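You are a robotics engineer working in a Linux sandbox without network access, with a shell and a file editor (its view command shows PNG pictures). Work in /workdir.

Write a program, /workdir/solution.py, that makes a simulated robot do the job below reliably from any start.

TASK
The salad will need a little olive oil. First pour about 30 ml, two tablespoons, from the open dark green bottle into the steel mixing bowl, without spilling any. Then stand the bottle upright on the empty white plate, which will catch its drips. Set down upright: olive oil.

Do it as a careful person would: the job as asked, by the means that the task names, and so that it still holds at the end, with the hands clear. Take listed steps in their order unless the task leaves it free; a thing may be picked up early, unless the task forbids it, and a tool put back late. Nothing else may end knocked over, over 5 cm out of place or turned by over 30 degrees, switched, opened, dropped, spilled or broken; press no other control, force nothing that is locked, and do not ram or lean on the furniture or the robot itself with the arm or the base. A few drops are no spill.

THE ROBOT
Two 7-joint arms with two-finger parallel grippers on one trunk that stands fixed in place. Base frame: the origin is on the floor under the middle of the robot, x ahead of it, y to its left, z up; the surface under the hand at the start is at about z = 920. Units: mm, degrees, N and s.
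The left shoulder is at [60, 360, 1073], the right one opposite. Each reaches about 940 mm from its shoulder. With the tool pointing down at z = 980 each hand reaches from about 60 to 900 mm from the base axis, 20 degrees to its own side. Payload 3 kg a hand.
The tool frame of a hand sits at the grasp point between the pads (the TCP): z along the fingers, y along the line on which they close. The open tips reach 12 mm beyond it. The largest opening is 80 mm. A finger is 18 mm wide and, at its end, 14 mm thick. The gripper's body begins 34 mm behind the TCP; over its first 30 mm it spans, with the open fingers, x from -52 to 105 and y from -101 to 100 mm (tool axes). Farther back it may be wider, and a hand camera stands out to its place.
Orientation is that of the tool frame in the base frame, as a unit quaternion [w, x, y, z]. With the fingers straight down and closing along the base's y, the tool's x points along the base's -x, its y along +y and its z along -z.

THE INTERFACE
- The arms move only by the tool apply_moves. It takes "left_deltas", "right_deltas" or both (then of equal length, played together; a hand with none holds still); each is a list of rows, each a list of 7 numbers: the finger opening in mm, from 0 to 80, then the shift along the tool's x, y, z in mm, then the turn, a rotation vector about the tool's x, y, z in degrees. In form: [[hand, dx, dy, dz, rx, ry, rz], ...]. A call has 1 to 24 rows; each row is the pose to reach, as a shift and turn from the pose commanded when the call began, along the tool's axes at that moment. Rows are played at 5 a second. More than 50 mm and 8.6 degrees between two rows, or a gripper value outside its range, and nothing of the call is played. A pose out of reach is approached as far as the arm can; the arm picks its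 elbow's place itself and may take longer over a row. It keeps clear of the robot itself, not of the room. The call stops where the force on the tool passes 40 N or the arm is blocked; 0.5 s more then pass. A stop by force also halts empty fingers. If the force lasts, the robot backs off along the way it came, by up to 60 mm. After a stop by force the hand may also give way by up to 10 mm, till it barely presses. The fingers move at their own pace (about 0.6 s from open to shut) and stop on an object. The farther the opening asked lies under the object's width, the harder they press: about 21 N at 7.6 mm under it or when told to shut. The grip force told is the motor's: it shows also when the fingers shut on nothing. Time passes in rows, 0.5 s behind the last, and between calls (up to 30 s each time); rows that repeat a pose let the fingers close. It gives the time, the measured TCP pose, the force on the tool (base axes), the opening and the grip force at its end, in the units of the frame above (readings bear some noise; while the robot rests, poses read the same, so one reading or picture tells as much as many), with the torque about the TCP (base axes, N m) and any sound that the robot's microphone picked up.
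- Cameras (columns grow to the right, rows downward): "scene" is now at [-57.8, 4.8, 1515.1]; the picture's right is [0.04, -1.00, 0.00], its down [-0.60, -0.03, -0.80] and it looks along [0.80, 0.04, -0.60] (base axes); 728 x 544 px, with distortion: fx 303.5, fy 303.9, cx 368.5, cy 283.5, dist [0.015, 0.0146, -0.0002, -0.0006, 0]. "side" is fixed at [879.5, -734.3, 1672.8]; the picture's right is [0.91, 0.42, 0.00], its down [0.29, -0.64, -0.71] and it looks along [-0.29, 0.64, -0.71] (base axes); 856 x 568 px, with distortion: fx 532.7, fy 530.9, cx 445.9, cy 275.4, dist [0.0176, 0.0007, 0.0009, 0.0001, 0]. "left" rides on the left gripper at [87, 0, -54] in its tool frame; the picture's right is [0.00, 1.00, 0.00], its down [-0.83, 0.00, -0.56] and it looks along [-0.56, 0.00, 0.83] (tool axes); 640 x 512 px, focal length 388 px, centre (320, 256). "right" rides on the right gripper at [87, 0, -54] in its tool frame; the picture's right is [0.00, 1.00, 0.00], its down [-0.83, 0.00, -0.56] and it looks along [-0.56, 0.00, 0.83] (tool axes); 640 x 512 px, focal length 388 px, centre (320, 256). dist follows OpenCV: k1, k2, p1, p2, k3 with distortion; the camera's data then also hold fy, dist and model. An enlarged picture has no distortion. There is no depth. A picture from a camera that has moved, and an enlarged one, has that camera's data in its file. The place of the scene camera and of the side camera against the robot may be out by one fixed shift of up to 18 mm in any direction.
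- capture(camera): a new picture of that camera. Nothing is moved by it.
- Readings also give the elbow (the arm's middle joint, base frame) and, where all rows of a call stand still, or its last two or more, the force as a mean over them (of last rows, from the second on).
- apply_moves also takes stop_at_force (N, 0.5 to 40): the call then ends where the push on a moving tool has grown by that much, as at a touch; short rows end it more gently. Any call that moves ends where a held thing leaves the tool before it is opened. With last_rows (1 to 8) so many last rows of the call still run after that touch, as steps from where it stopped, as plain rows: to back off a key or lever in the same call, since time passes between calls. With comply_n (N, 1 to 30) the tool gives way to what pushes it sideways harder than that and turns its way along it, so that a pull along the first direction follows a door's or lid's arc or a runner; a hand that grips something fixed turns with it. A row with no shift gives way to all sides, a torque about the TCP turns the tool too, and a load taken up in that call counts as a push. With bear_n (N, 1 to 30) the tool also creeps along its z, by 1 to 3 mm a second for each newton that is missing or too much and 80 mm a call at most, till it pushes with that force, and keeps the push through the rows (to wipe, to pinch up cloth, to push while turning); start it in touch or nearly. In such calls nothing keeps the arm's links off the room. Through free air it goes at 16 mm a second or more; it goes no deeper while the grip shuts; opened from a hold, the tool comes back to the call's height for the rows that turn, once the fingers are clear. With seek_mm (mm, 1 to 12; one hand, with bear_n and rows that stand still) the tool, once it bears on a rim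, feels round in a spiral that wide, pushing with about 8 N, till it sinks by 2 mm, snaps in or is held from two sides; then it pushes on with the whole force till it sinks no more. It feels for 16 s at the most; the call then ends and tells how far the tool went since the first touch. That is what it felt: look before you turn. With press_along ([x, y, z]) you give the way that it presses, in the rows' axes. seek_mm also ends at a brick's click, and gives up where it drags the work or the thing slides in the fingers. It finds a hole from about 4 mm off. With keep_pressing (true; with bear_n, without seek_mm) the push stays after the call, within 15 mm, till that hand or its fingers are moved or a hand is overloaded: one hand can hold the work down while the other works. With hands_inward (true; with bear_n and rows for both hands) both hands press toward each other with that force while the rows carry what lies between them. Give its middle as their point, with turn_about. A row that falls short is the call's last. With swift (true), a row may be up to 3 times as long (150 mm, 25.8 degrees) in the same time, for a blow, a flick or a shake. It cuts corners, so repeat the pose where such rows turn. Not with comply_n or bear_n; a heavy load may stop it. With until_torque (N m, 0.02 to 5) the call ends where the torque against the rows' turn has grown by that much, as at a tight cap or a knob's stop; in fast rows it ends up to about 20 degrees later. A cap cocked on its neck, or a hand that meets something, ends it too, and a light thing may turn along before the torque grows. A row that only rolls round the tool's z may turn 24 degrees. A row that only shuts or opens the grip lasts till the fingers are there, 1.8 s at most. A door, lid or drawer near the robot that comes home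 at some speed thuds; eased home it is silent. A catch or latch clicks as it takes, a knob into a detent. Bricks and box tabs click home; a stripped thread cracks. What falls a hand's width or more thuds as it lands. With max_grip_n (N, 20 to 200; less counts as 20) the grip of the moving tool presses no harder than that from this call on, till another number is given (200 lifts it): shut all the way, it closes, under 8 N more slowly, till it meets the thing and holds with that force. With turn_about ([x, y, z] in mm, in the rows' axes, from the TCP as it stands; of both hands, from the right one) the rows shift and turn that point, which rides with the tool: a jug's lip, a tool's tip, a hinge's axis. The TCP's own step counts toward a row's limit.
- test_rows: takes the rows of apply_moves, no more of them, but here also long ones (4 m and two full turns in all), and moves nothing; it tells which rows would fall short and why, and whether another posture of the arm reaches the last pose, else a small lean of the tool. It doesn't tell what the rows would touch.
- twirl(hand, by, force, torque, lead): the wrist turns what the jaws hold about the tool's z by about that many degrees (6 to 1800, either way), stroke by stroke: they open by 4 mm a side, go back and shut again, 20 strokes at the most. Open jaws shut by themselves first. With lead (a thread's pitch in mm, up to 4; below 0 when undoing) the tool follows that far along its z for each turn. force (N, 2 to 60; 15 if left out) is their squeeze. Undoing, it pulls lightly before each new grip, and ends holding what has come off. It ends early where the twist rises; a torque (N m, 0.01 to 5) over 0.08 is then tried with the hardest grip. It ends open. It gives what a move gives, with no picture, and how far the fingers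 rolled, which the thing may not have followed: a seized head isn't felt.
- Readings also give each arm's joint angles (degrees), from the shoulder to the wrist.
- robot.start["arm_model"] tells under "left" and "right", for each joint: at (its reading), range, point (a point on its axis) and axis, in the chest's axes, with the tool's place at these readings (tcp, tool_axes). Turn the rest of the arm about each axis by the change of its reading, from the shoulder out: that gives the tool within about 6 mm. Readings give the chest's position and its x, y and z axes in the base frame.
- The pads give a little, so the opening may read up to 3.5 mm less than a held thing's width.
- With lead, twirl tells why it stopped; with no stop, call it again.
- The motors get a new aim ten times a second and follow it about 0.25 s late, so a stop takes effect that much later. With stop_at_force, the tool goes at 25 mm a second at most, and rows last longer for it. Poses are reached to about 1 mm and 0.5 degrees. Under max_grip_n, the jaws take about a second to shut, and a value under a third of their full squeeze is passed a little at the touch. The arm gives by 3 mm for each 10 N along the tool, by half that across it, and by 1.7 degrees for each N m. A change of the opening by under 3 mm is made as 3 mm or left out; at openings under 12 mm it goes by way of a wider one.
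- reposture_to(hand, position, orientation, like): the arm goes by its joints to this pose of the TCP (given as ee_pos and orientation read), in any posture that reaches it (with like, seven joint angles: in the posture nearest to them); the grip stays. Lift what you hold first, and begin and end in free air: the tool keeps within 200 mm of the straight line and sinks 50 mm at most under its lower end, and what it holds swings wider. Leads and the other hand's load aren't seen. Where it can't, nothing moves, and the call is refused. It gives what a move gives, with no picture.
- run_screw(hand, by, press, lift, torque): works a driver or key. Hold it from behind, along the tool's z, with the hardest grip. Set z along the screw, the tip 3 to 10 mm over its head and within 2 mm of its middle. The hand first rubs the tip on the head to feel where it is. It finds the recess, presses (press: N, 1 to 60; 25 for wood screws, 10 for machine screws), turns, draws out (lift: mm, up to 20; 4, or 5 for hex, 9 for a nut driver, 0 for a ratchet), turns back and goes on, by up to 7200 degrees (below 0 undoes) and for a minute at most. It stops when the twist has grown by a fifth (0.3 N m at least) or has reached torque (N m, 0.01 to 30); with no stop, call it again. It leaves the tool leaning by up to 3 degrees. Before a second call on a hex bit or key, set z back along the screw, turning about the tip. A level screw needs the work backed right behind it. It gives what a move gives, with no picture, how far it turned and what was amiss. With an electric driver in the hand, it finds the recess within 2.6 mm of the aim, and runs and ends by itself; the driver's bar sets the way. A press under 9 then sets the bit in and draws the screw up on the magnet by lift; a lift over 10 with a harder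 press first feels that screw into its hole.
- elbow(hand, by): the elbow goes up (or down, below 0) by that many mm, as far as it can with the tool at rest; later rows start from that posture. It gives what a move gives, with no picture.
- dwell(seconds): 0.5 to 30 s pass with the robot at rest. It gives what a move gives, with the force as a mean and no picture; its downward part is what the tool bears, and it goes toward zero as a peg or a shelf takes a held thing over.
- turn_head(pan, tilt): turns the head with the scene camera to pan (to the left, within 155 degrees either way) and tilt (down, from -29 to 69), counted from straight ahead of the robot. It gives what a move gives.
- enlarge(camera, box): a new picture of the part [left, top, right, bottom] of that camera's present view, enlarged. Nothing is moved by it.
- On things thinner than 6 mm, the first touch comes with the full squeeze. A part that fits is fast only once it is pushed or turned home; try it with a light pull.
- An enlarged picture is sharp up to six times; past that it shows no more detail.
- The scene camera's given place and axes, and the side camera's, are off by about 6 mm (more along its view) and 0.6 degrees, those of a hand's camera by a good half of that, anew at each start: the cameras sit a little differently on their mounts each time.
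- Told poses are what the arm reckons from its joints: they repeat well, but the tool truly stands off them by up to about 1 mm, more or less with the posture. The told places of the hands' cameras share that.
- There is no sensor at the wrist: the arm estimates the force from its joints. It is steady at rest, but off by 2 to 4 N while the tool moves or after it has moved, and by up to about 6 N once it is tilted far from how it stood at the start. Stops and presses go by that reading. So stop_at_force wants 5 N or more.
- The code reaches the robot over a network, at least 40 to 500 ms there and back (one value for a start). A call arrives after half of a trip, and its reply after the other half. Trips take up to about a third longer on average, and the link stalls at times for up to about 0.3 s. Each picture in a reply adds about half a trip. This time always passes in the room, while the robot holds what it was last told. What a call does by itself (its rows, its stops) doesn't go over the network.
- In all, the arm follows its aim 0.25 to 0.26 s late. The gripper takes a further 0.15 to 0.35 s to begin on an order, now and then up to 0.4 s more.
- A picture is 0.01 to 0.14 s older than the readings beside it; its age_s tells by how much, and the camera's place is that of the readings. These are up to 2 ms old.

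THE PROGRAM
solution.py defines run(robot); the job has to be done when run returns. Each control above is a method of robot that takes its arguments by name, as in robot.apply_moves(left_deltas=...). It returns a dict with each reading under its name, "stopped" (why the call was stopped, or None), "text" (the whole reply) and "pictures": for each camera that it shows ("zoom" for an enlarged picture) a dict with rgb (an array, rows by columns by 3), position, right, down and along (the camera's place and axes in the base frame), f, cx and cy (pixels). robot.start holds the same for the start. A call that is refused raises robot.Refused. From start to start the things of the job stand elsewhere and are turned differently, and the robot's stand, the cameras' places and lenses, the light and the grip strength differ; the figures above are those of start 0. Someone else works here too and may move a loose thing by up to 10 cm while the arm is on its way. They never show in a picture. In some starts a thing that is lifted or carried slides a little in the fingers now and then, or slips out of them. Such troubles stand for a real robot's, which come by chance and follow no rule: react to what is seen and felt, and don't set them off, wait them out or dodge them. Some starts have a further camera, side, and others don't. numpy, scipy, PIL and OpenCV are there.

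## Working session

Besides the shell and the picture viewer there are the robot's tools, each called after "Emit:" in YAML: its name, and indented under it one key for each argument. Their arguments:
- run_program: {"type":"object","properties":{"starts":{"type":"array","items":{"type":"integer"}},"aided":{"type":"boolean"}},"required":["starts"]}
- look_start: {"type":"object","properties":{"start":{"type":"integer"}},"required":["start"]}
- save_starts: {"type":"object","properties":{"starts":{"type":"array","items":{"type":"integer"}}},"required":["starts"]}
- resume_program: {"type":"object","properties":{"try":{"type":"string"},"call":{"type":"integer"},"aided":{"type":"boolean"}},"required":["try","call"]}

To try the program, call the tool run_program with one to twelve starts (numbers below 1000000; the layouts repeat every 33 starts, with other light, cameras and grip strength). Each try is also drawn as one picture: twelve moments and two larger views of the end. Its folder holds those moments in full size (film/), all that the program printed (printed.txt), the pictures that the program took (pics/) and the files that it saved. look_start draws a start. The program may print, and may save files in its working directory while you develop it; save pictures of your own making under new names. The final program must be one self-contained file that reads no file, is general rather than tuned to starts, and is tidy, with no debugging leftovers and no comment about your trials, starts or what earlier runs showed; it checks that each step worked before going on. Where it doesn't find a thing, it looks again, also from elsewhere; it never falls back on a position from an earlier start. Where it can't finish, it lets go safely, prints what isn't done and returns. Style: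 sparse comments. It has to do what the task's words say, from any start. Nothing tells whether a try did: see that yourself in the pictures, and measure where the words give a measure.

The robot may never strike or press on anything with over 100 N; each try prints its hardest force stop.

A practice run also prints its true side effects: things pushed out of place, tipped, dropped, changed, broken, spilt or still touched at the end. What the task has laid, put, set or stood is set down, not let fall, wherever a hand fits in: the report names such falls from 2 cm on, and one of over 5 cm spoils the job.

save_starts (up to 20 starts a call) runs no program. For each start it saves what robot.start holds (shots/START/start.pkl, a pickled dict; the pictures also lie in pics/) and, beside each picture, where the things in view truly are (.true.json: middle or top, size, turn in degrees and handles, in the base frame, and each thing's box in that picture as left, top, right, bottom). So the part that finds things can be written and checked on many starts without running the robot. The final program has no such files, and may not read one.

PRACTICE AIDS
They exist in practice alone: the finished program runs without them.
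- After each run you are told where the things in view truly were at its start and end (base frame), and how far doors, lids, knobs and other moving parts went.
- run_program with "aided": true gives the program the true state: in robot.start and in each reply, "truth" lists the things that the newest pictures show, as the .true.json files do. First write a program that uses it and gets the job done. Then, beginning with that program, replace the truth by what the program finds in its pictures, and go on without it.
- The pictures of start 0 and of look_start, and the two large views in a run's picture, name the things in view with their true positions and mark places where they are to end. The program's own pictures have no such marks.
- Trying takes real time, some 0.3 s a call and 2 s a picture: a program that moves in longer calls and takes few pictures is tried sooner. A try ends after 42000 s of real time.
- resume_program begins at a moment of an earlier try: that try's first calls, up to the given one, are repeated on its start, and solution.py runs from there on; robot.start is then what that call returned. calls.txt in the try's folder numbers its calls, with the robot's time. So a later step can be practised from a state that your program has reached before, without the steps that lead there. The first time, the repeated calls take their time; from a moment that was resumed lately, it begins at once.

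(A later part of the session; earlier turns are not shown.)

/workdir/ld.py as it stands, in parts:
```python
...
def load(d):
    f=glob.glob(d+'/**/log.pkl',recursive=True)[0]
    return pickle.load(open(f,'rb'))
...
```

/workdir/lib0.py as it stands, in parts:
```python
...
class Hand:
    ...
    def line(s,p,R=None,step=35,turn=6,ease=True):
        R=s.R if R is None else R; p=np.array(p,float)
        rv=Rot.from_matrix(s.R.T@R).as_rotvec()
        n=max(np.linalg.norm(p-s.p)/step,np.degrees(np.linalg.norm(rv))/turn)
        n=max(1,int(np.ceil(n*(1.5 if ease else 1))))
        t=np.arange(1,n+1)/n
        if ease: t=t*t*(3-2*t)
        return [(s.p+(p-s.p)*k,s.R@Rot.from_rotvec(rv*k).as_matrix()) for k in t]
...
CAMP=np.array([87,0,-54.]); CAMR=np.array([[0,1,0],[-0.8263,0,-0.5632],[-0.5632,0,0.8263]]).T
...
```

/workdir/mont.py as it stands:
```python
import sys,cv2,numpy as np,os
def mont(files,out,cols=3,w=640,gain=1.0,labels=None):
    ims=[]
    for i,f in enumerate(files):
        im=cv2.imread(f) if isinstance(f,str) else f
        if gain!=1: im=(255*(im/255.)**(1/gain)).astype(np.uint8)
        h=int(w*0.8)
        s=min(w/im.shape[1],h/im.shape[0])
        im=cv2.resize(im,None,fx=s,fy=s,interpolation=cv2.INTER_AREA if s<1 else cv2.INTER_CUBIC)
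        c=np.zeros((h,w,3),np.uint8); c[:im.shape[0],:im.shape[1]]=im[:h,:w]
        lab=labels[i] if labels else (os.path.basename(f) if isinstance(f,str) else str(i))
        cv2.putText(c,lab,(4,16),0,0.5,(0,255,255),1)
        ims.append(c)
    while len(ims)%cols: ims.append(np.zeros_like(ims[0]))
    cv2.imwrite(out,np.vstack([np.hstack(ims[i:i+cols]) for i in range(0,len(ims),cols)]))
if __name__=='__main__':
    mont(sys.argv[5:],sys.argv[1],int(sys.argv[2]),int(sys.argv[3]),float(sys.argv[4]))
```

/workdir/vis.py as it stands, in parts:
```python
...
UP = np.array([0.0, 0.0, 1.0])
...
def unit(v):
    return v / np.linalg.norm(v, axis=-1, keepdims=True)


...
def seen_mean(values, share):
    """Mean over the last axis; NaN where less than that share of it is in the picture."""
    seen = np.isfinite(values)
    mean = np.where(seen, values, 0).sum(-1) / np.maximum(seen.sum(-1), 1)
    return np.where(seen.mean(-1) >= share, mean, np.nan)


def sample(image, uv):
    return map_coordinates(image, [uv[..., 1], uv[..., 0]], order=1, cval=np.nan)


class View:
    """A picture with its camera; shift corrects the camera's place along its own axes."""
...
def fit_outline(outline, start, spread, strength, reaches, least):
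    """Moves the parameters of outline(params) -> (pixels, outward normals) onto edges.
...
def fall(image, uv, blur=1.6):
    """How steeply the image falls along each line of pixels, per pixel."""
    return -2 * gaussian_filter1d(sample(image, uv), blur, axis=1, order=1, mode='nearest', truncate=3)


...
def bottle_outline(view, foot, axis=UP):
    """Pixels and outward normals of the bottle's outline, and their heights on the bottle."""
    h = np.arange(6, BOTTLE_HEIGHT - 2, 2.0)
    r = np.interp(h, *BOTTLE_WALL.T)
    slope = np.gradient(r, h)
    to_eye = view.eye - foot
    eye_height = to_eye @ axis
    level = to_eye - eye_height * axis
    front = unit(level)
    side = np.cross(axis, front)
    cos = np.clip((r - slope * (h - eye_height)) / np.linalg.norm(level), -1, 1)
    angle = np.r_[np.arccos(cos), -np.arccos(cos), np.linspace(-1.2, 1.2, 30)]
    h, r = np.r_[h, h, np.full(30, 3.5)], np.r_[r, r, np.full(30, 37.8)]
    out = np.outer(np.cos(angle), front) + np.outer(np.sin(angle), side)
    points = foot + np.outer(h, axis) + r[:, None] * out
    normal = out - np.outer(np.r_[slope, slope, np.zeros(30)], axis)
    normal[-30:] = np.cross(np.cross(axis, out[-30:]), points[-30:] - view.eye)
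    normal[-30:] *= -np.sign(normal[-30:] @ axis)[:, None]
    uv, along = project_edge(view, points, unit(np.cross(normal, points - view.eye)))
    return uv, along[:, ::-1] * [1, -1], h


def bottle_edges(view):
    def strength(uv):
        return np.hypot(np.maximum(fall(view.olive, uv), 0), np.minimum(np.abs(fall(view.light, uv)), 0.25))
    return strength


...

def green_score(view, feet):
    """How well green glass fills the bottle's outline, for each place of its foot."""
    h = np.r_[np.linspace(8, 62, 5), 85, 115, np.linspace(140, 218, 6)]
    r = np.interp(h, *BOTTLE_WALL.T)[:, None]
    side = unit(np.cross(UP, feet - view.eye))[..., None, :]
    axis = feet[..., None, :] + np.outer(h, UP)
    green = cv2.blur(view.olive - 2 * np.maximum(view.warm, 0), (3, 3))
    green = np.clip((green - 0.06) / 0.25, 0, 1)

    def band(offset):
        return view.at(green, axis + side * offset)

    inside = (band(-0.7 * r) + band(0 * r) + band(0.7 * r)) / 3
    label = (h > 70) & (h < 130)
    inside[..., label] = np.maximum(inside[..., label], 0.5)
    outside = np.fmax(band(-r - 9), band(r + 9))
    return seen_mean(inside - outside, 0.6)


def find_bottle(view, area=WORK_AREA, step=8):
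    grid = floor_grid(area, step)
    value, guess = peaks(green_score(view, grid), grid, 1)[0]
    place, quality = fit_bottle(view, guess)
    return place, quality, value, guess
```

View /workdir/view/m.png

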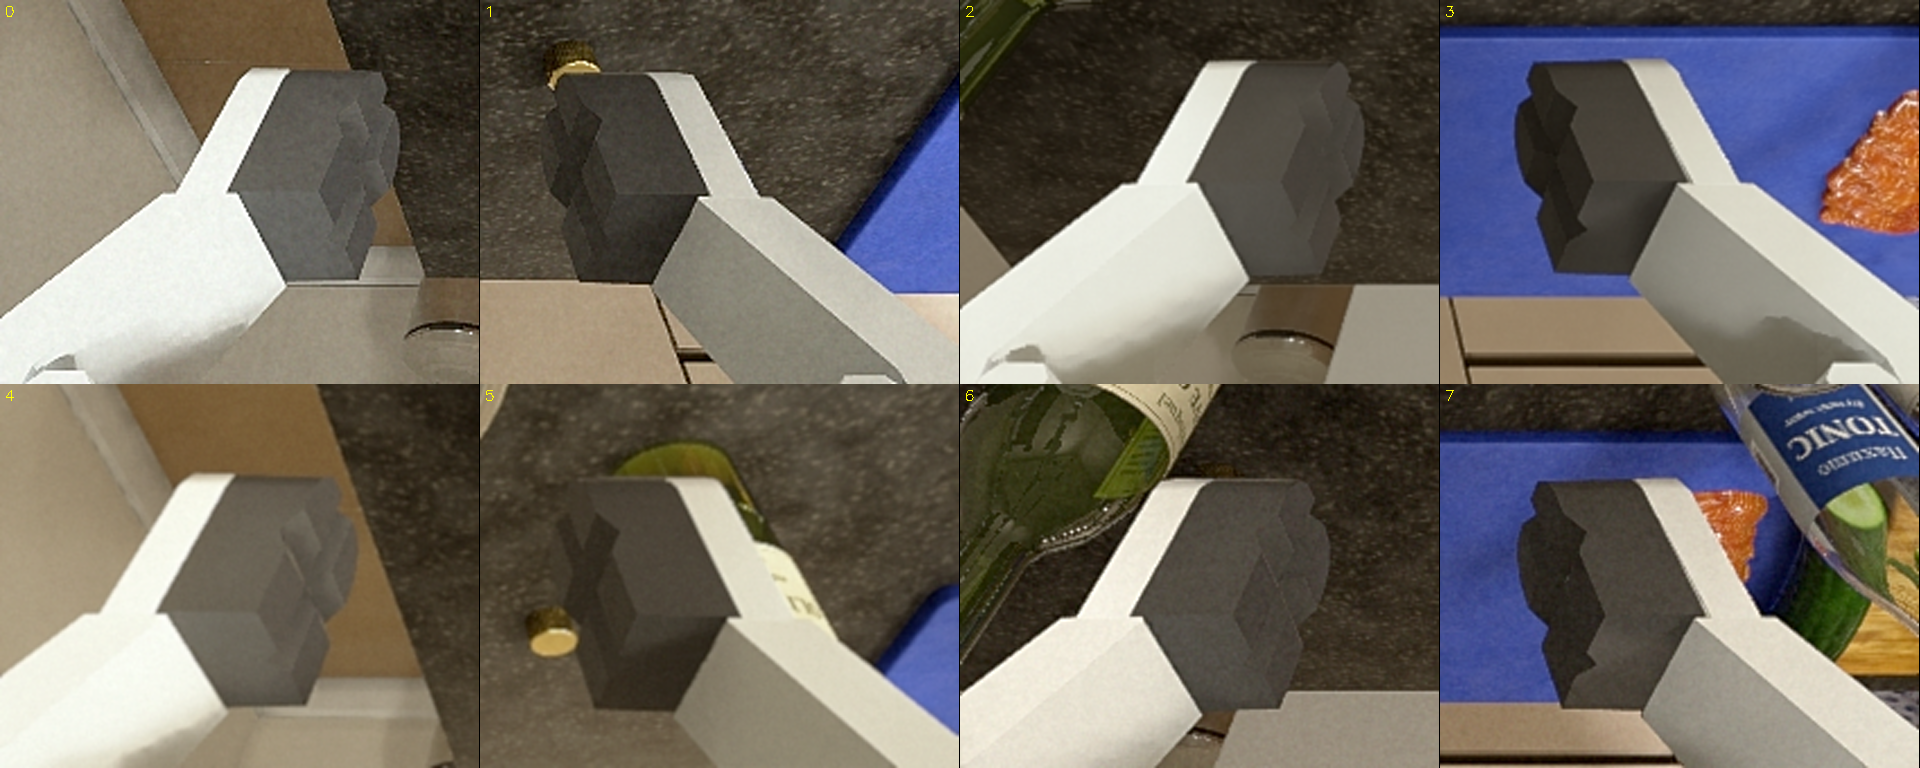

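```bash
cd /workdir && cat > t2.py <<'E'
import pickle,json,sys,time,numpy as np
from vis import *
from lib0 import CAMP,CAMR
np.set_printoptions(precision=2,suppress=True,linewidth=200)
M=np.array([(9,60.75,-17.9),(9,52.45,-5.5),(9,51.3,-5.35),(9,51.3,7.5),(9,50.75,9),(9,46.2,9.1),(9,46.45,-5.35),(9,45.35,-5.55),(-9,45.9,-5),(-9,50.6,-14.4)])
SEG=[(0,1),(2,3),(4,5),(5,6),(7,8),(8,9)]; N=[10,10,5,10,10,6]
def pts(M):
    P=[];T=[];I=[]
    for sg in (1,-1):
        for k,((a,b),n) in enumerate(zip(SEG,N)):
            A,B=M[a]*[1,sg,1],M[b]*[1,sg,1]
            for t in np.linspace(.15,.85,n): P.append(A+(B-A)*t); T.append(unit(B-A)*sg); I.append(k)
    return (np.array(P)-CAMP)@CAMR,np.array(T)@CAMR,np.array(I)
def px(q): return q[:,:2]/q[:,2:]*388.2+[319.5,255.5]
def fit(light,M):
    P,T,I=pts(M)
    def outline(p):
        Q=(P-p[:3])@Rotation.from_rotvec(p[3:],degrees=True).as_matrix()
        uv=px(Q); t=unit(px(Q+.1*T)-uv); return uv,t[:,::-1]*[-1,1]
    p,on=fit_outline(outline,np.zeros(6),[3,3,3,.35,.35,.35],lambda uv:fall(light,uv),[18,10,5,3,3],0.06)
    uv,n=outline(p); st=np.arange(-4,4.1,.25); r=np.nan_to_num(fall(light,uv[:,None]+st[:,None]*n[:,None],3)); g=st[r.argmax(1)]; g[r.max(1)<.1]=np.nan
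    return p,np.nanmean(on),g,I
if __name__=='__main__':
  L=[]
  for i in range(20):
    s=pickle.load(open(f'shots/{i}/start.pkl','rb'))
    for c in ('left','right'): L.append(View(s['pictures'][c]).light)
  for it in range(5):
    res=[fit(l,M) for l in L]; ps=np.array([r[0] for r in res]); print('mean',ps.mean(0),'sd',ps.std(0),'q',np.min([r[1] for r in res]),np.mean([r[1] for r in res]))
    G=np.array([r[2] for r in res]); I=res[0][3]; print(' seg res',np.array([np.nanmedian(G[:,I==k]) for k in range(6)]),np.array([np.nanstd(G[:,I==k]) for k in range(6)]))
    # move vertices by residuals, then absorb the mean shift
    Q=(M-CAMP)@CAMR-ps[:,:3].mean(0)*[0,1,1]; uv=px(Q); d=np.zeros((10,2)); half=len(I)//2
    for k,(a,b) in enumerate(SEG):
        t=unit(uv[b]-uv[a]); n=t[::-1]*[-1,1]; g=np.nanmean(np.clip(np.r_[G[:,:half][:,I[:half]==k],G[:,half:][:,I[:half]==k]],-1.5,1.5),0)
        c=np.polyfit(np.linspace(.15,.85,len(g)),g,1); d[a]+=n*c[1]; d[b]+=n*(c[0]+c[1])
    uv+=d; D=np.c_[(uv-[319.5,255.5])/388.2,np.ones(10)]@CAMR.T; M=CAMP+D*((M[:,0]-CAMP[0])/D[:,0])[:,None]
  print(np.round(M,1).tolist()); print(ps[:12]); np.save('M.npy',M)
E
python3 t2.py 2>&1 | grep -v Warn
```

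```text
mean [ 0.06  1.35  3.26  0.02 -0.01 -0.03] sd [1.78 1.9  3.03 0.06 0.08 0.16] q 0.12121121 0.805834
 seg res [ 0.   -0.25  0.   -0.25  0.    0.75] [0.59 0.65 0.73 0.54 0.19 1.  ]
mean [ 0.06  0.32  0.98  0.03 -0.01 -0.02] sd [1.88 1.87 3.37 0.07 0.08 0.17] q 0.19728304 0.8587324
 seg res [ 0.    0.   -0.25  0.    0.    0.  ] [0.52 0.61 0.51 0.35 0.19 1.05]
mean [ 0.08  0.08  0.29  0.01 -0.01 -0.02] sd [1.77 1.89 3.6  0.07 0.08 0.17] q 0.1956232 0.8625948
 seg res [0. 0. 0. 0. 0. 0.] [0.55 0.62 0.51 0.36 0.18 1.06]
mean [ 0.07 -0.01  0.    0.   -0.01 -0.02] sd [1.77 1.89 3.61 0.07 0.08 0.17] q 0.21059288 0.8629416
 seg res [ 0.    0.    0.    0.    0.   -0.25] [0.56 0.63 0.52 0.37 0.18 1.06]
mean [ 0.08 -0.01  0.    0.   -0.01 -0.02] sd [1.77 1.9  3.61 0.07 0.08 0.17] q 0.21087933 0.86238766
 seg res [ 0.    0.    0.    0.    0.   -0.25] [0.56 0.62 0.51 0.37 0.18 1.07]
[[9.0, 64.1, -18.8], [9.0, 55.3, -5.8], [9.0, 54.0, -5.6], [9.0, 53.9, 7.8], [9.0, 53.5, 9.5], [9.0, 48.9, 9.6], [9.0, 49.0, -5.6], [9.0, 47.7, -5.8], [-9.0, 47.7, -5.9], [-9.0, 52.5, -15.7]]
[[ 0.16 -0.06 -2.96  0.01 -0.02  0.02]
 [-0.1   1.48  0.52 -0.03 -0.09 -0.3 ]
 [ 1.93  1.    2.32 -0.01 -0.02 -0.1 ]
 [ 2.28 -2.14 -0.29  0.    0.09  0.03]
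 [-1.23 -1.28  2.61  0.11 -0.1  -0.1 ]
 [ 1.08 -2.12 -4.55 -0.08 -0.03 -0.21]
 [ 0.29 -1.66 -0.92 -0.01  0.   -0.02]
 [-2.49 -3.33 -0.66  0.07 -0.1  -0.09]
 [-0.26  0.66  2.8   0.04 -0.02 -0.07]
 [-2.83  2.25 -3.24 -0.12  0.    0.07]
 [ 1.8  -0.3   2.53  0.12  0.13  0.13]
 [ 2.74 -1.45  3.75  0.09  0.01 -0.19]]
```

```bash
cd /workdir && cat >> vis.py <<'E'


# Straight edges of the white part of a fully open finger, in tool axes.
FINGER_EDGES = np.array([
    [(9, 64.1, -18.8), (9, 55.3, -5.8)], [(9, 54, -5.6), (9, 53.9, 7.8)],
    [(9, 53.5, 9.5), (9, 48.9, 9.6)], [(9, 48.9, 9.6), (9, 49, -5.6)],
    [(9, 47.7, -5.8), (-9, 47.7, -5.9)], [(-9, 47.7, -5.9), (-9, 52.5, -15.7)]])
CAMERA_PLACE = np.array([87.0, 0.0, -54.0])
CAMERA_AXES = np.array([[0, 1, 0], [-0.8263, 0, -0.5632], [-0.5632, 0, 0.8263]])


def camera_shift(views):
    """How far a hand's camera sits from its told place, judged by the open fingers."""
    light = np.min([v.light for v in views], 0)
    edges = (np.r_[FINGER_EDGES, FINGER_EDGES[:, ::-1] * [1, -1, 1]] - CAMERA_PLACE) @ CAMERA_AXES.T
    span = edges[:, 1] - edges[:, 0]
    points = (edges[:, :1] + span[:, None] * np.linspace(0.15, 0.85, 8)[:, None]).reshape(-1, 3)
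    ahead = points + 0.01 * np.repeat(span, 8, 0)

    def pixel(q):
        return q[..., :2] / q[..., 2:] * views[0].focal + views[0].centre

    def outline(shift):
        uv = pixel(points - shift)
        return uv, unit(pixel(ahead - shift) - uv)[..., ::-1] * [-1, 1]

    shifts = np.mgrid[-9:9.1:1, -9:9.1:1, -14:14.1:2].reshape(3, -1).T
    uv, normal = outline(shifts[:, None])
    contrast = sample(light, uv - 3 * normal) - sample(light, uv + 3 * normal)
    guess = shifts[np.argmax(np.nan_to_num(np.clip(contrast, -0.5, 0.5)).sum(1))]
    shift, on_edge = fit_outline(outline, guess, [3, 3, 3], lambda uv: fall(light, uv), [6, 4, 4], 0.06)
    return shift, float(np.nan_to_num(seen_mean(on_edge, 0.5)))
E
cat > t3.py <<'E'
import pickle,json,sys,time,glob,numpy as np,ast,re
from vis import *
from mont import mont
np.set_printoptions(precision=1,suppress=True,linewidth=200)
def lp(f):
    d=json.load(open(f[:-4]+'.json')); d['rgb']=cv2.imread(f)[...,::-1].copy(); return d
if __name__=='__main__':
  out=[]
  for i in range(20):
    s=pickle.load(open(f'shots/{i}/start.pkl','rb'))
    for c in ('left','right'): sh,q=camera_shift([View(s['pictures'][c])]); out.append([*sh,q])
  out=np.array(out); print(out.mean(0),out.std(0),np.sort(out[:,3])[:5]*100,np.abs(out).max(0))
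  ims=[]
  for i in range(1,13):
    fs=sorted(glob.glob(f'runs/006_start{i}/pics/*right.png')); P=[lp(f) for f in fs]
    tr=[np.array(ast.literal_eval(m)) for m in re.findall(r"'centre': (\[.*?\])",open(f'runs/006_start{i}/printed.txt').read())]
    sh,q=camera_shift([View(p) for p in P[:2]]); o=f'{i:2d} {sh} q{q:.2f}'
    for k in (1,2):
        v=View(P[k],sh); b=tr[k-1].copy(); b[2]=920
        fw=unit(v.axes[2]*[1,1,0]); B=np.array([fw,np.cross(UP,fw)])
        p,q,val,g=find_bottle(v,(b[0]-130,b[0]+130,b[1]-130,b[1]+130),5)
        o+=f' | {B@(p-b)} q{q:.2f} v{val:.2f} g{B@(g-b)}'
        im=(255*(P[k]['rgb'][...,::-1]/255.)**.7).astype('u1').copy(); uv,n,h=bottle_outline(v,p)
        for a,m in zip(uv[::2],n[::2]): cv2.line(im,tuple(np.round(a+2*m).astype(int)),tuple(np.round(a+6*m).astype(int)),(0,0,255),1)
        ims.append(im[:,140:500])
    print(o)
  cv2.imwrite('view/m.png',np.vstack([np.hstack(ims[0:12:2][:5]),np.hstack(ims[1:12:2][:5])]))
E
python3 t3.py 2>&1 | grep -v Warn
```

```text
[0.1 0.  0.5 0.9] [2.  2.1 4.7 0.1] [64.3 73.2 74.8 79.4 80. ] [ 4.3  4.6 12.5  1. ]
 1 [ 2.4 -2.1 -0.3] q1.00 | [-1.  -0.2] q0.83 v0.90 g[-25.4  -2.3] | [-0.4 -0.4] q0.70 v0.72 g[-25.4  -2.3]
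 2 [ 1.3 -1.9 -4.6] q1.00 | [ 5.9 -0.4] q0.58 v0.99 g[10.   0.1] | [11.4 -0.8] q0.55 v0.99 g[15.   0.2]
 3 [ 4.3  0.7 12.5] q1.00 | [2.6 0.5] q0.62 v0.88 g[-14.5  -6.4] | [-0.4  0.9] q0.61 v0.90 g[-4.5 -5.5]
 4 [-2.9  2.5 -3.3] q1.00 | [0.1 0. ] q0.72 v0.81 g[-24.9  -1.8] | [-0.2 -0.2] q0.67 v0.79 g[-25.3   3.2]
 5 [ 3.  -1.6  3.9] q1.00 | [-1.9 -0.9] q0.70 v0.91 g[-30.   -1.3] | [-2.3 -0.7] q0.71 v0.75 g[-25.   -1.1]
 6 [ 2.5 -2.9 -3.3] q1.00 | [ 5.7 -0.6] q0.60 v0.90 g[-20.   -1.2] | [-0.5  0.5] q0.64 v0.86 g[-20.   -1.2]
 7 [ 0.7  1.2 -4.5] q1.00 | [ 5.3 -0.3] q0.64 v0.83 g[-19.9  -2. ] | [-0.4  0.8] q0.73 v0.85 g[-9.9 -1. ]
 8 [-0.4  4.4  3.5] q0.69 | [0.5 0.3] q0.65 v0.87 g[-25.5  -1.3] | [-0.2  0.3] q0.60 v0.78 g[-19.8   2.9]
 9 [-0.7 -0.1 -6.8] q0.96 | [3.3 0.9] q0.57 v0.79 g[-30.4   1.9] | [0.4 0.5] q0.67 v0.77 g[-19.9  -2.1]
10 [ 2.3  2.7 -3.9] q0.97 | [ 3.6 -0.7] q0.50 v0.81 g[-24.9  -1.8] | [-1.1 -0.2] q0.72 v0.78 g[-24.9  -1.8]
11 [-0.6 -2.3  2.9] q1.00 | [-2.1  0.3] q0.67 v0.84 g[-29.8  -3.8] | [-8.1  2.1] q0.47 v0.77 g[-25.4   1.8]
12 [ 2.3 -4.6 -4.9] q0.83 | [ 5.2 -0.5] q0.63 v0.91 g[-24.8  -2.7] | [ 5.5 -3.1] q0.47 v0.73 g[-14.9  -1.7]
```

View /workdir/view/m.png

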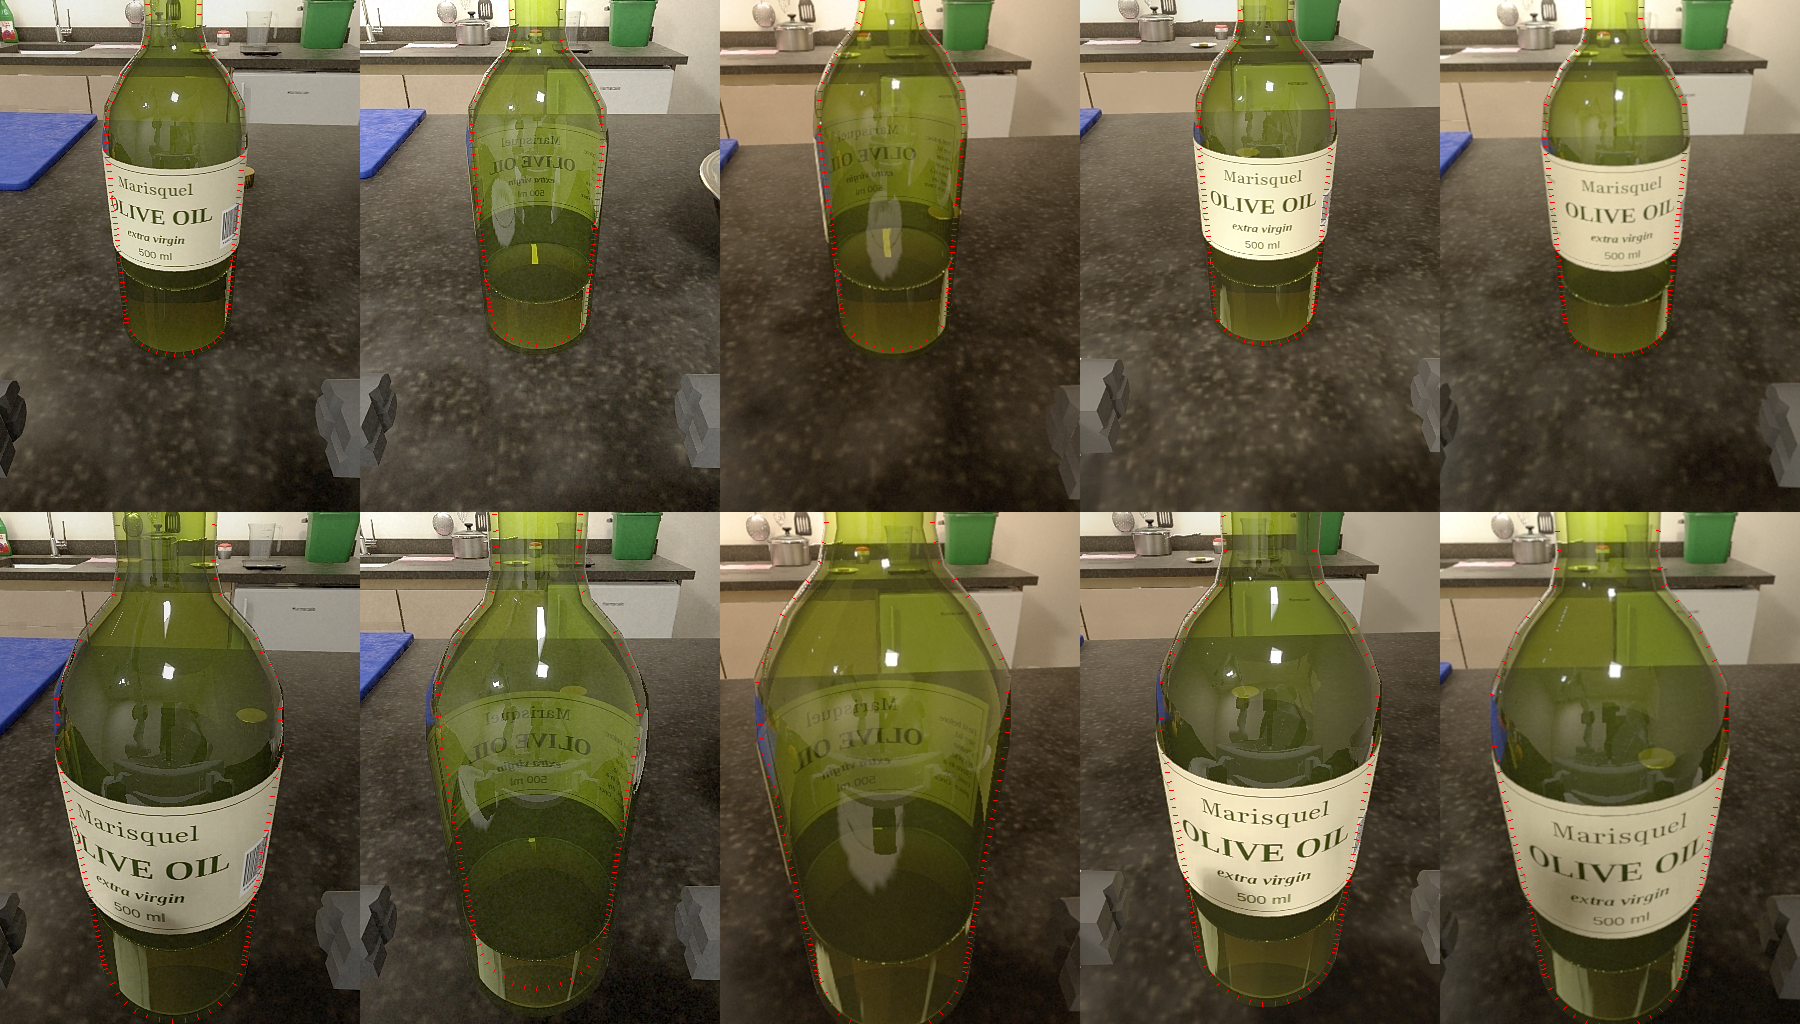

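```bash
cd /workdir && sed -i 's/return uv, along\[:, ::-1\] \* \[1, -1\], h/return uv, along[:, ::-1] * [-1, 1], h/' vis.py && python3 t3.py 2>&1 | grep -v Warn; cat > t4.py <<'E'
from t3 import *
ims=[]
for i,k in ((2,2),(3,2),(11,2),(12,2),(2,3),(3,3),(11,3),(12,3)):
    fs=sorted(glob.glob(f'runs/006_start{i}/pics/*right.png')); v=View(lp(fs[k]))
    ims.append(cv2.cvtColor(np.clip(cv2.GaussianBlur(v.olive,(0,0),1)*300+60,0,255).astype('u1'),cv2.COLOR_GRAY2BGR))
mont(ims,'view/m2.png',4,480)
E
python3 t4.py
```

```text
[0.1 0.  0.5 0.9] [2.  2.1 4.7 0.1] [64.3 73.2 74.8 79.4 80. ] [ 4.3  4.6 12.5  1. ]
 1 [ 2.4 -2.1 -0.3] q1.00 | [-0.3 -0.2] q0.84 v0.90 g[-25.4  -2.3] | [ 0.2 -0.4] q0.73 v0.72 g[-25.4  -2.3]
 2 [ 1.3 -1.9 -4.6] q1.00 | [ 5.8 -0.9] q0.59 v0.99 g[10.   0.1] | [10.5 -0.3] q0.60 v0.99 g[15.   0.2]
 3 [ 4.3  0.7 12.5] q1.00 | [2.8 0.6] q0.68 v0.88 g[-14.5  -6.4] | [ 3.9 -0.5] q0.52 v0.90 g[-4.5 -5.5]
 4 [-2.9  2.5 -3.3] q1.00 | [0.4 0. ] q0.74 v0.81 g[-24.9  -1.8] | [ 0.1 -0.2] q0.82 v0.79 g[-25.3   3.2]
 5 [ 3.  -1.6  3.9] q1.00 | [-1.6 -0.9] q0.74 v0.91 g[-30.   -1.3] | [-1.6 -0.7] q0.71 v0.75 g[-25.   -1.1]
 6 [ 2.5 -2.9 -3.3] q1.00 | [0.1 0.4] q0.78 v0.90 g[-20.   -1.2] | [-0.1  0.3] q0.77 v0.86 g[-20.   -1.2]
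 7 [ 0.7  1.2 -4.5] q1.00 | [ 5.2 -0.2] q0.66 v0.83 g[-19.9  -2. ] | [ 3.7 -0.3] q0.59 v0.85 g[-9.9 -1. ]
 8 [-0.4  4.4  3.5] q0.69 | [0.8 0.3] q0.71 v0.87 g[-25.5  -1.3] | [0.8 0.2] q0.60 v0.78 g[-19.8   2.9]
 9 [-0.7 -0.1 -6.8] q0.96 | [3.3 0.9] q0.63 v0.79 g[-30.4   1.9] | [1.  0.6] q0.54 v0.77 g[-19.9  -2.1]
10 [ 2.3  2.7 -3.9] q0.97 | [-1.6 -0.2] q0.72 v0.81 g[-24.9  -1.8] | [-0.7 -0.1] q0.78 v0.78 g[-24.9  -1.8]
11 [-0.6 -2.3  2.9] q1.00 | [-1.6  0.3] q0.78 v0.84 g[-29.8  -3.8] | [-1.7 -0. ] q0.75 v0.77 g[-25.4   1.8]
12 [ 2.3 -4.6 -4.9] q0.83 | [ 0.2 -1.3] q0.69 v0.91 g[-24.8  -2.7] | [ 6.4 -3.1] q0.46 v0.73 g[-14.9  -1.7]
```

View /workdir/view/m2.png

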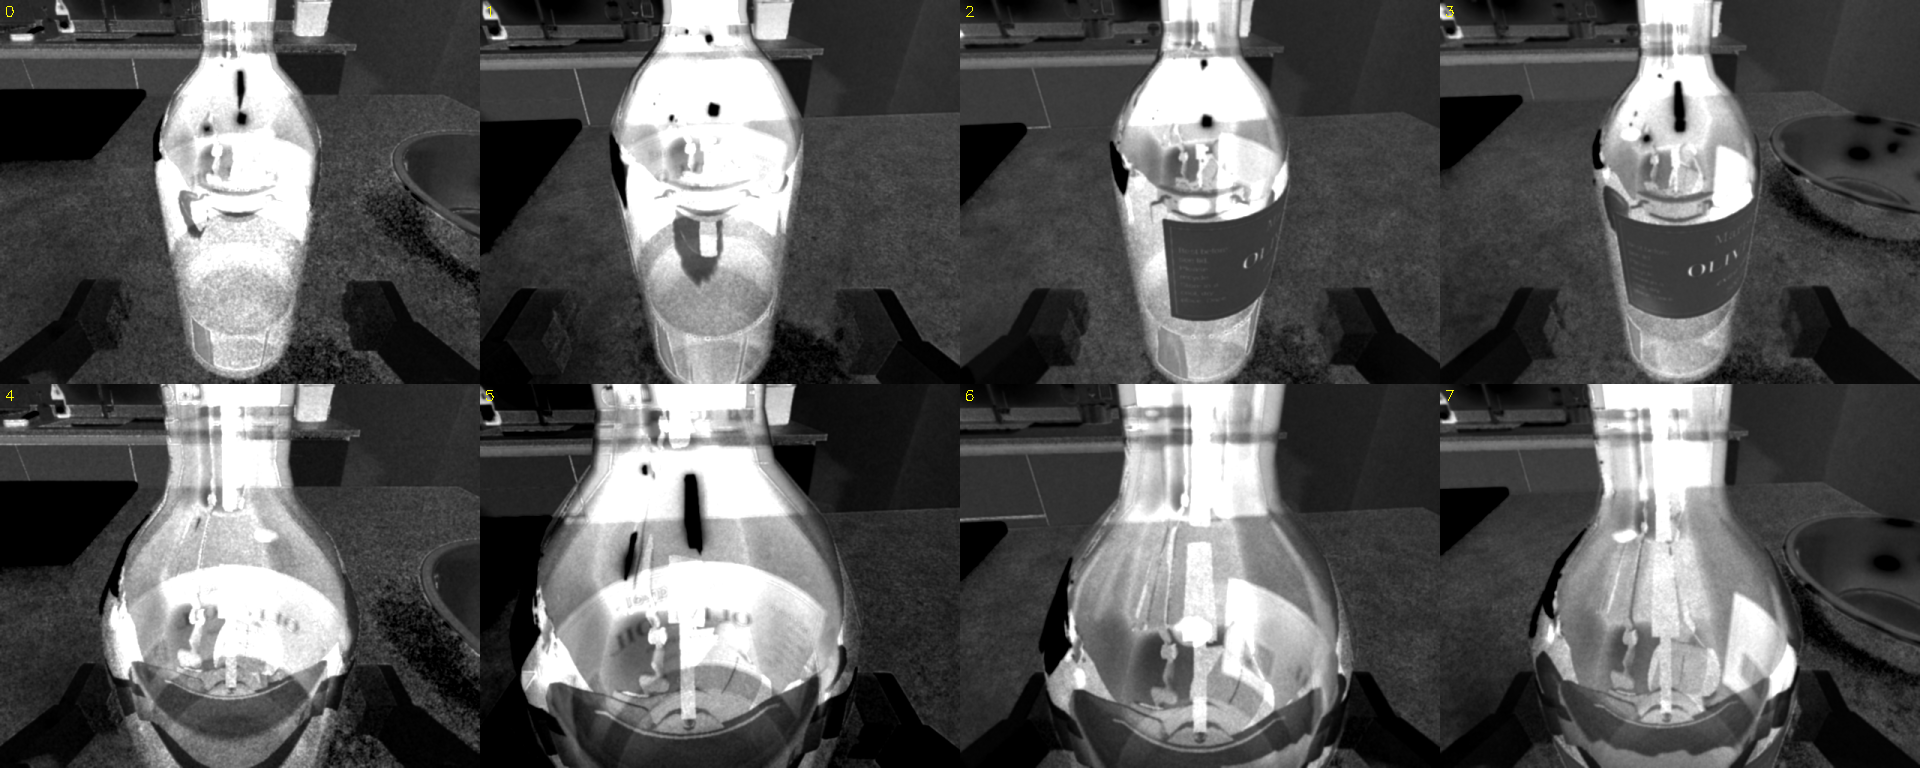

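```bash
cd /workdir && python3 - <<'E'
import re
s=open('vis.py').read()
a=s.index('def bottle_edges'); b=s.index('def green_score')
s=s[:a]+'''def glass_edges(view, wall):
    """Rates the glass's outer edge; one with more glass beyond it (wall pixels wide) counts less."""
    olive = cv2.GaussianBlur(view.olive, (0, 0), 1.2)

    def strength(uv):
        outward = 2 * (uv[:, 1:2] - uv[:, :1])
        edge = np.hypot(np.abs(fall(view.olive, uv)), np.minimum(np.abs(fall(view.light, uv)), 0.2) / 2)
        beyond = sample(olive, uv + 3 * outward) - sample(olive, uv + (wall + 4) * outward)
        return np.minimum(edge, 0.08 + edge / 10) / (1 + (np.nan_to_num(beyond) / 0.08) ** 2)
    return strength


def fit_bottle(view, guess, depths=(-8, 0, 8, 16, 24, 32)):
    """Foot of the bottle standing near guess, and the share of its outline confirmed."""
    scale = view.scale(guess + 110 * UP)
    away = unit((guess - view.eye) * [1, 1, 0])
    strength = glass_edges(view, 3 * scale)
    reaches = np.maximum(np.array([5, 2.5, 1.2, 0]) * scale, 3)
    fits = []
    for depth in depths:
        p, on_edge = fit_outline(lambda p: bottle_outline(view, p)[:2], guess + depth * away,
                                 [15, 15, 0.5], strength, reaches, 0.03)
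        fits.append((np.array([p[0], p[1], guess[2]]), float(np.nan_to_num(seen_mean(on_edge, 0.4)))))
    return max(fits, key=lambda fit: fit[1])


'''+s[b:]
open('vis.py','w').write(s)
E
time python3 t3.py 2>&1 | grep -v Warn
```

```text
[0.1 0.  0.5 0.9] [2.  2.1 4.7 0.1] [64.3 73.2 74.8 79.4 80. ] [ 4.3  4.6 12.5  1. ]
 1 [ 2.4 -2.1 -0.3] q1.00 | [-0.7 -0.2] q0.68 v0.90 g[-25.4  -2.3] | [-0.5 -0.3] q0.57 v0.72 g[-25.4  -2.3]
 2 [ 1.3 -1.9 -4.6] q1.00 | [ 0.1 -0.4] q0.80 v0.99 g[10.   0.1] | [ 0.3 -0.3] q0.66 v0.99 g[15.   0.2]
 3 [ 4.3  0.7 12.5] q1.00 | [14.9 -1.5] q0.46 v0.88 g[-14.5  -6.4] | [-11.1  -2.9] q0.48 v0.90 g[-4.5 -5.5]
 4 [-2.9  2.5 -3.3] q1.00 | [ 0.3 -0.2] q0.56 v0.81 g[-24.9  -1.8] | [-0.2 -0.3] q0.60 v0.79 g[-25.3   3.2]
 5 [ 3.  -1.6  3.9] q1.00 | [-1.9 -0.9] q0.66 v0.91 g[-30.   -1.3] | [-2.5 -0.6] q0.61 v0.75 g[-25.   -1.1]
 6 [ 2.5 -2.9 -3.3] q1.00 | [0.5 0.4] q0.73 v0.90 g[-20.   -1.2] | [-0.6  0.5] q0.58 v0.86 g[-20.   -1.2]
 7 [ 0.7  1.2 -4.5] q1.00 | [0.1 0.6] q0.72 v0.83 g[-19.9  -2. ] | [-0.5  0.8] q0.65 v0.85 g[-9.9 -1. ]
 8 [-0.4  4.4  3.5] q0.69 | [0.7 0.2] q0.59 v0.87 g[-25.5  -1.3] | [ 0.8 -0.1] q0.51 v0.78 g[-19.8   2.9]
 9 [-0.7 -0.1 -6.8] q0.96 | [-0.8  0.3] q0.56 v0.79 g[-30.4   1.9] | [0.1 0.3] q0.58 v0.77 g[-19.9  -2.1]
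10 [ 2.3  2.7 -3.9] q0.97 | [-1.8  0. ] q0.63 v0.81 g[-24.9  -1.8] | [-1.1 -0.2] q0.53 v0.78 g[-24.9  -1.8]
11 [-0.6 -2.3  2.9] q1.00 | [-1.9  0.2] q0.74 v0.84 g[-29.8  -3.8] | [-2.1 -0.1] q0.65 v0.77 g[-25.4   1.8]
12 [ 2.3 -4.6 -4.9] q0.83 | [-0.1 -1.4] q0.64 v0.91 g[-24.8  -2.7] | [ 0.7 -1.8] q0.59 v0.73 g[-14.9  -1.7]
real	0m4.776s
user	0m4.733s
sys	0m0.240s
```

```bash
cd /workdir && cat > t4.py <<'E'
from t3 import *
import vis
ims=[]
for i in (3,12,5):
    fs=sorted(glob.glob(f'runs/006_start{i}/pics/*right.png')); P=[lp(f) for f in fs]; print(i,P[1]['f'])
    tr=[np.array(ast.literal_eval(m)) for m in re.findall(r"'centre': (\[.*?\])",open(f'runs/006_start{i}/printed.txt').read())]
    print([camera_shift([View(p)]) for p in P[:3]])
    sh,q=camera_shift([View(p) for p in P[:2]])
    for k in (1,2):
        v=View(P[k],sh); b=tr[k-1].copy(); b[2]=920
        im=(255*(P[k]['rgb'][...,::-1]/255.)**.6).astype('u1').copy(); uv,n,h=bottle_outline(v,b)
        for a,m in zip(uv[::2],n[::2]): cv2.line(im,tuple(np.round(a+1*m).astype(int)),tuple(np.round(a+6*m).astype(int)),(0,0,255),1)
        E=((np.r_[FINGER_EDGES,FINGER_EDGES*[1,-1,1]]-CAMERA_PLACE)@CAMERA_AXES.T)-sh; E=E[...,:2]/E[...,2:]*v.focal+v.centre
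        for a,b_ in E: cv2.line(im,tuple(np.round(a).astype(int)),tuple(np.round(b_).astype(int)),(0,0,255),1)
        ims.append(im)
cv2.imwrite('view/m.png',np.vstack([np.hstack(ims[0::2]),np.hstack(ims[1::2])]))
E
python3 t4.py
```

```text
3 388.2
[(array([ 4.3,  0.7, 12.5]), 1.0), (array([ 4.3,  0.7, 12.5]), 1.0), (array([ 4.3,  0.7, 12.5]), 1.0)]
12 388.2
[(array([ 2.3, -4.6, -5. ]), 0.9317602074664572), (array([ 2.3, -4.6, -4.9]), 0.8804347826086957), (array([ 2.3, -4.6, -4.9]), 0.8586956521739131)]
5 388.2
[(array([ 2.9, -1.6,  3.8]), 0.9259843237606096), (array([ 3. , -1.6,  3.9]), 0.9876543209876543), (array([ 3. , -1.6,  3.9]), 0.9629629629629629)]
```

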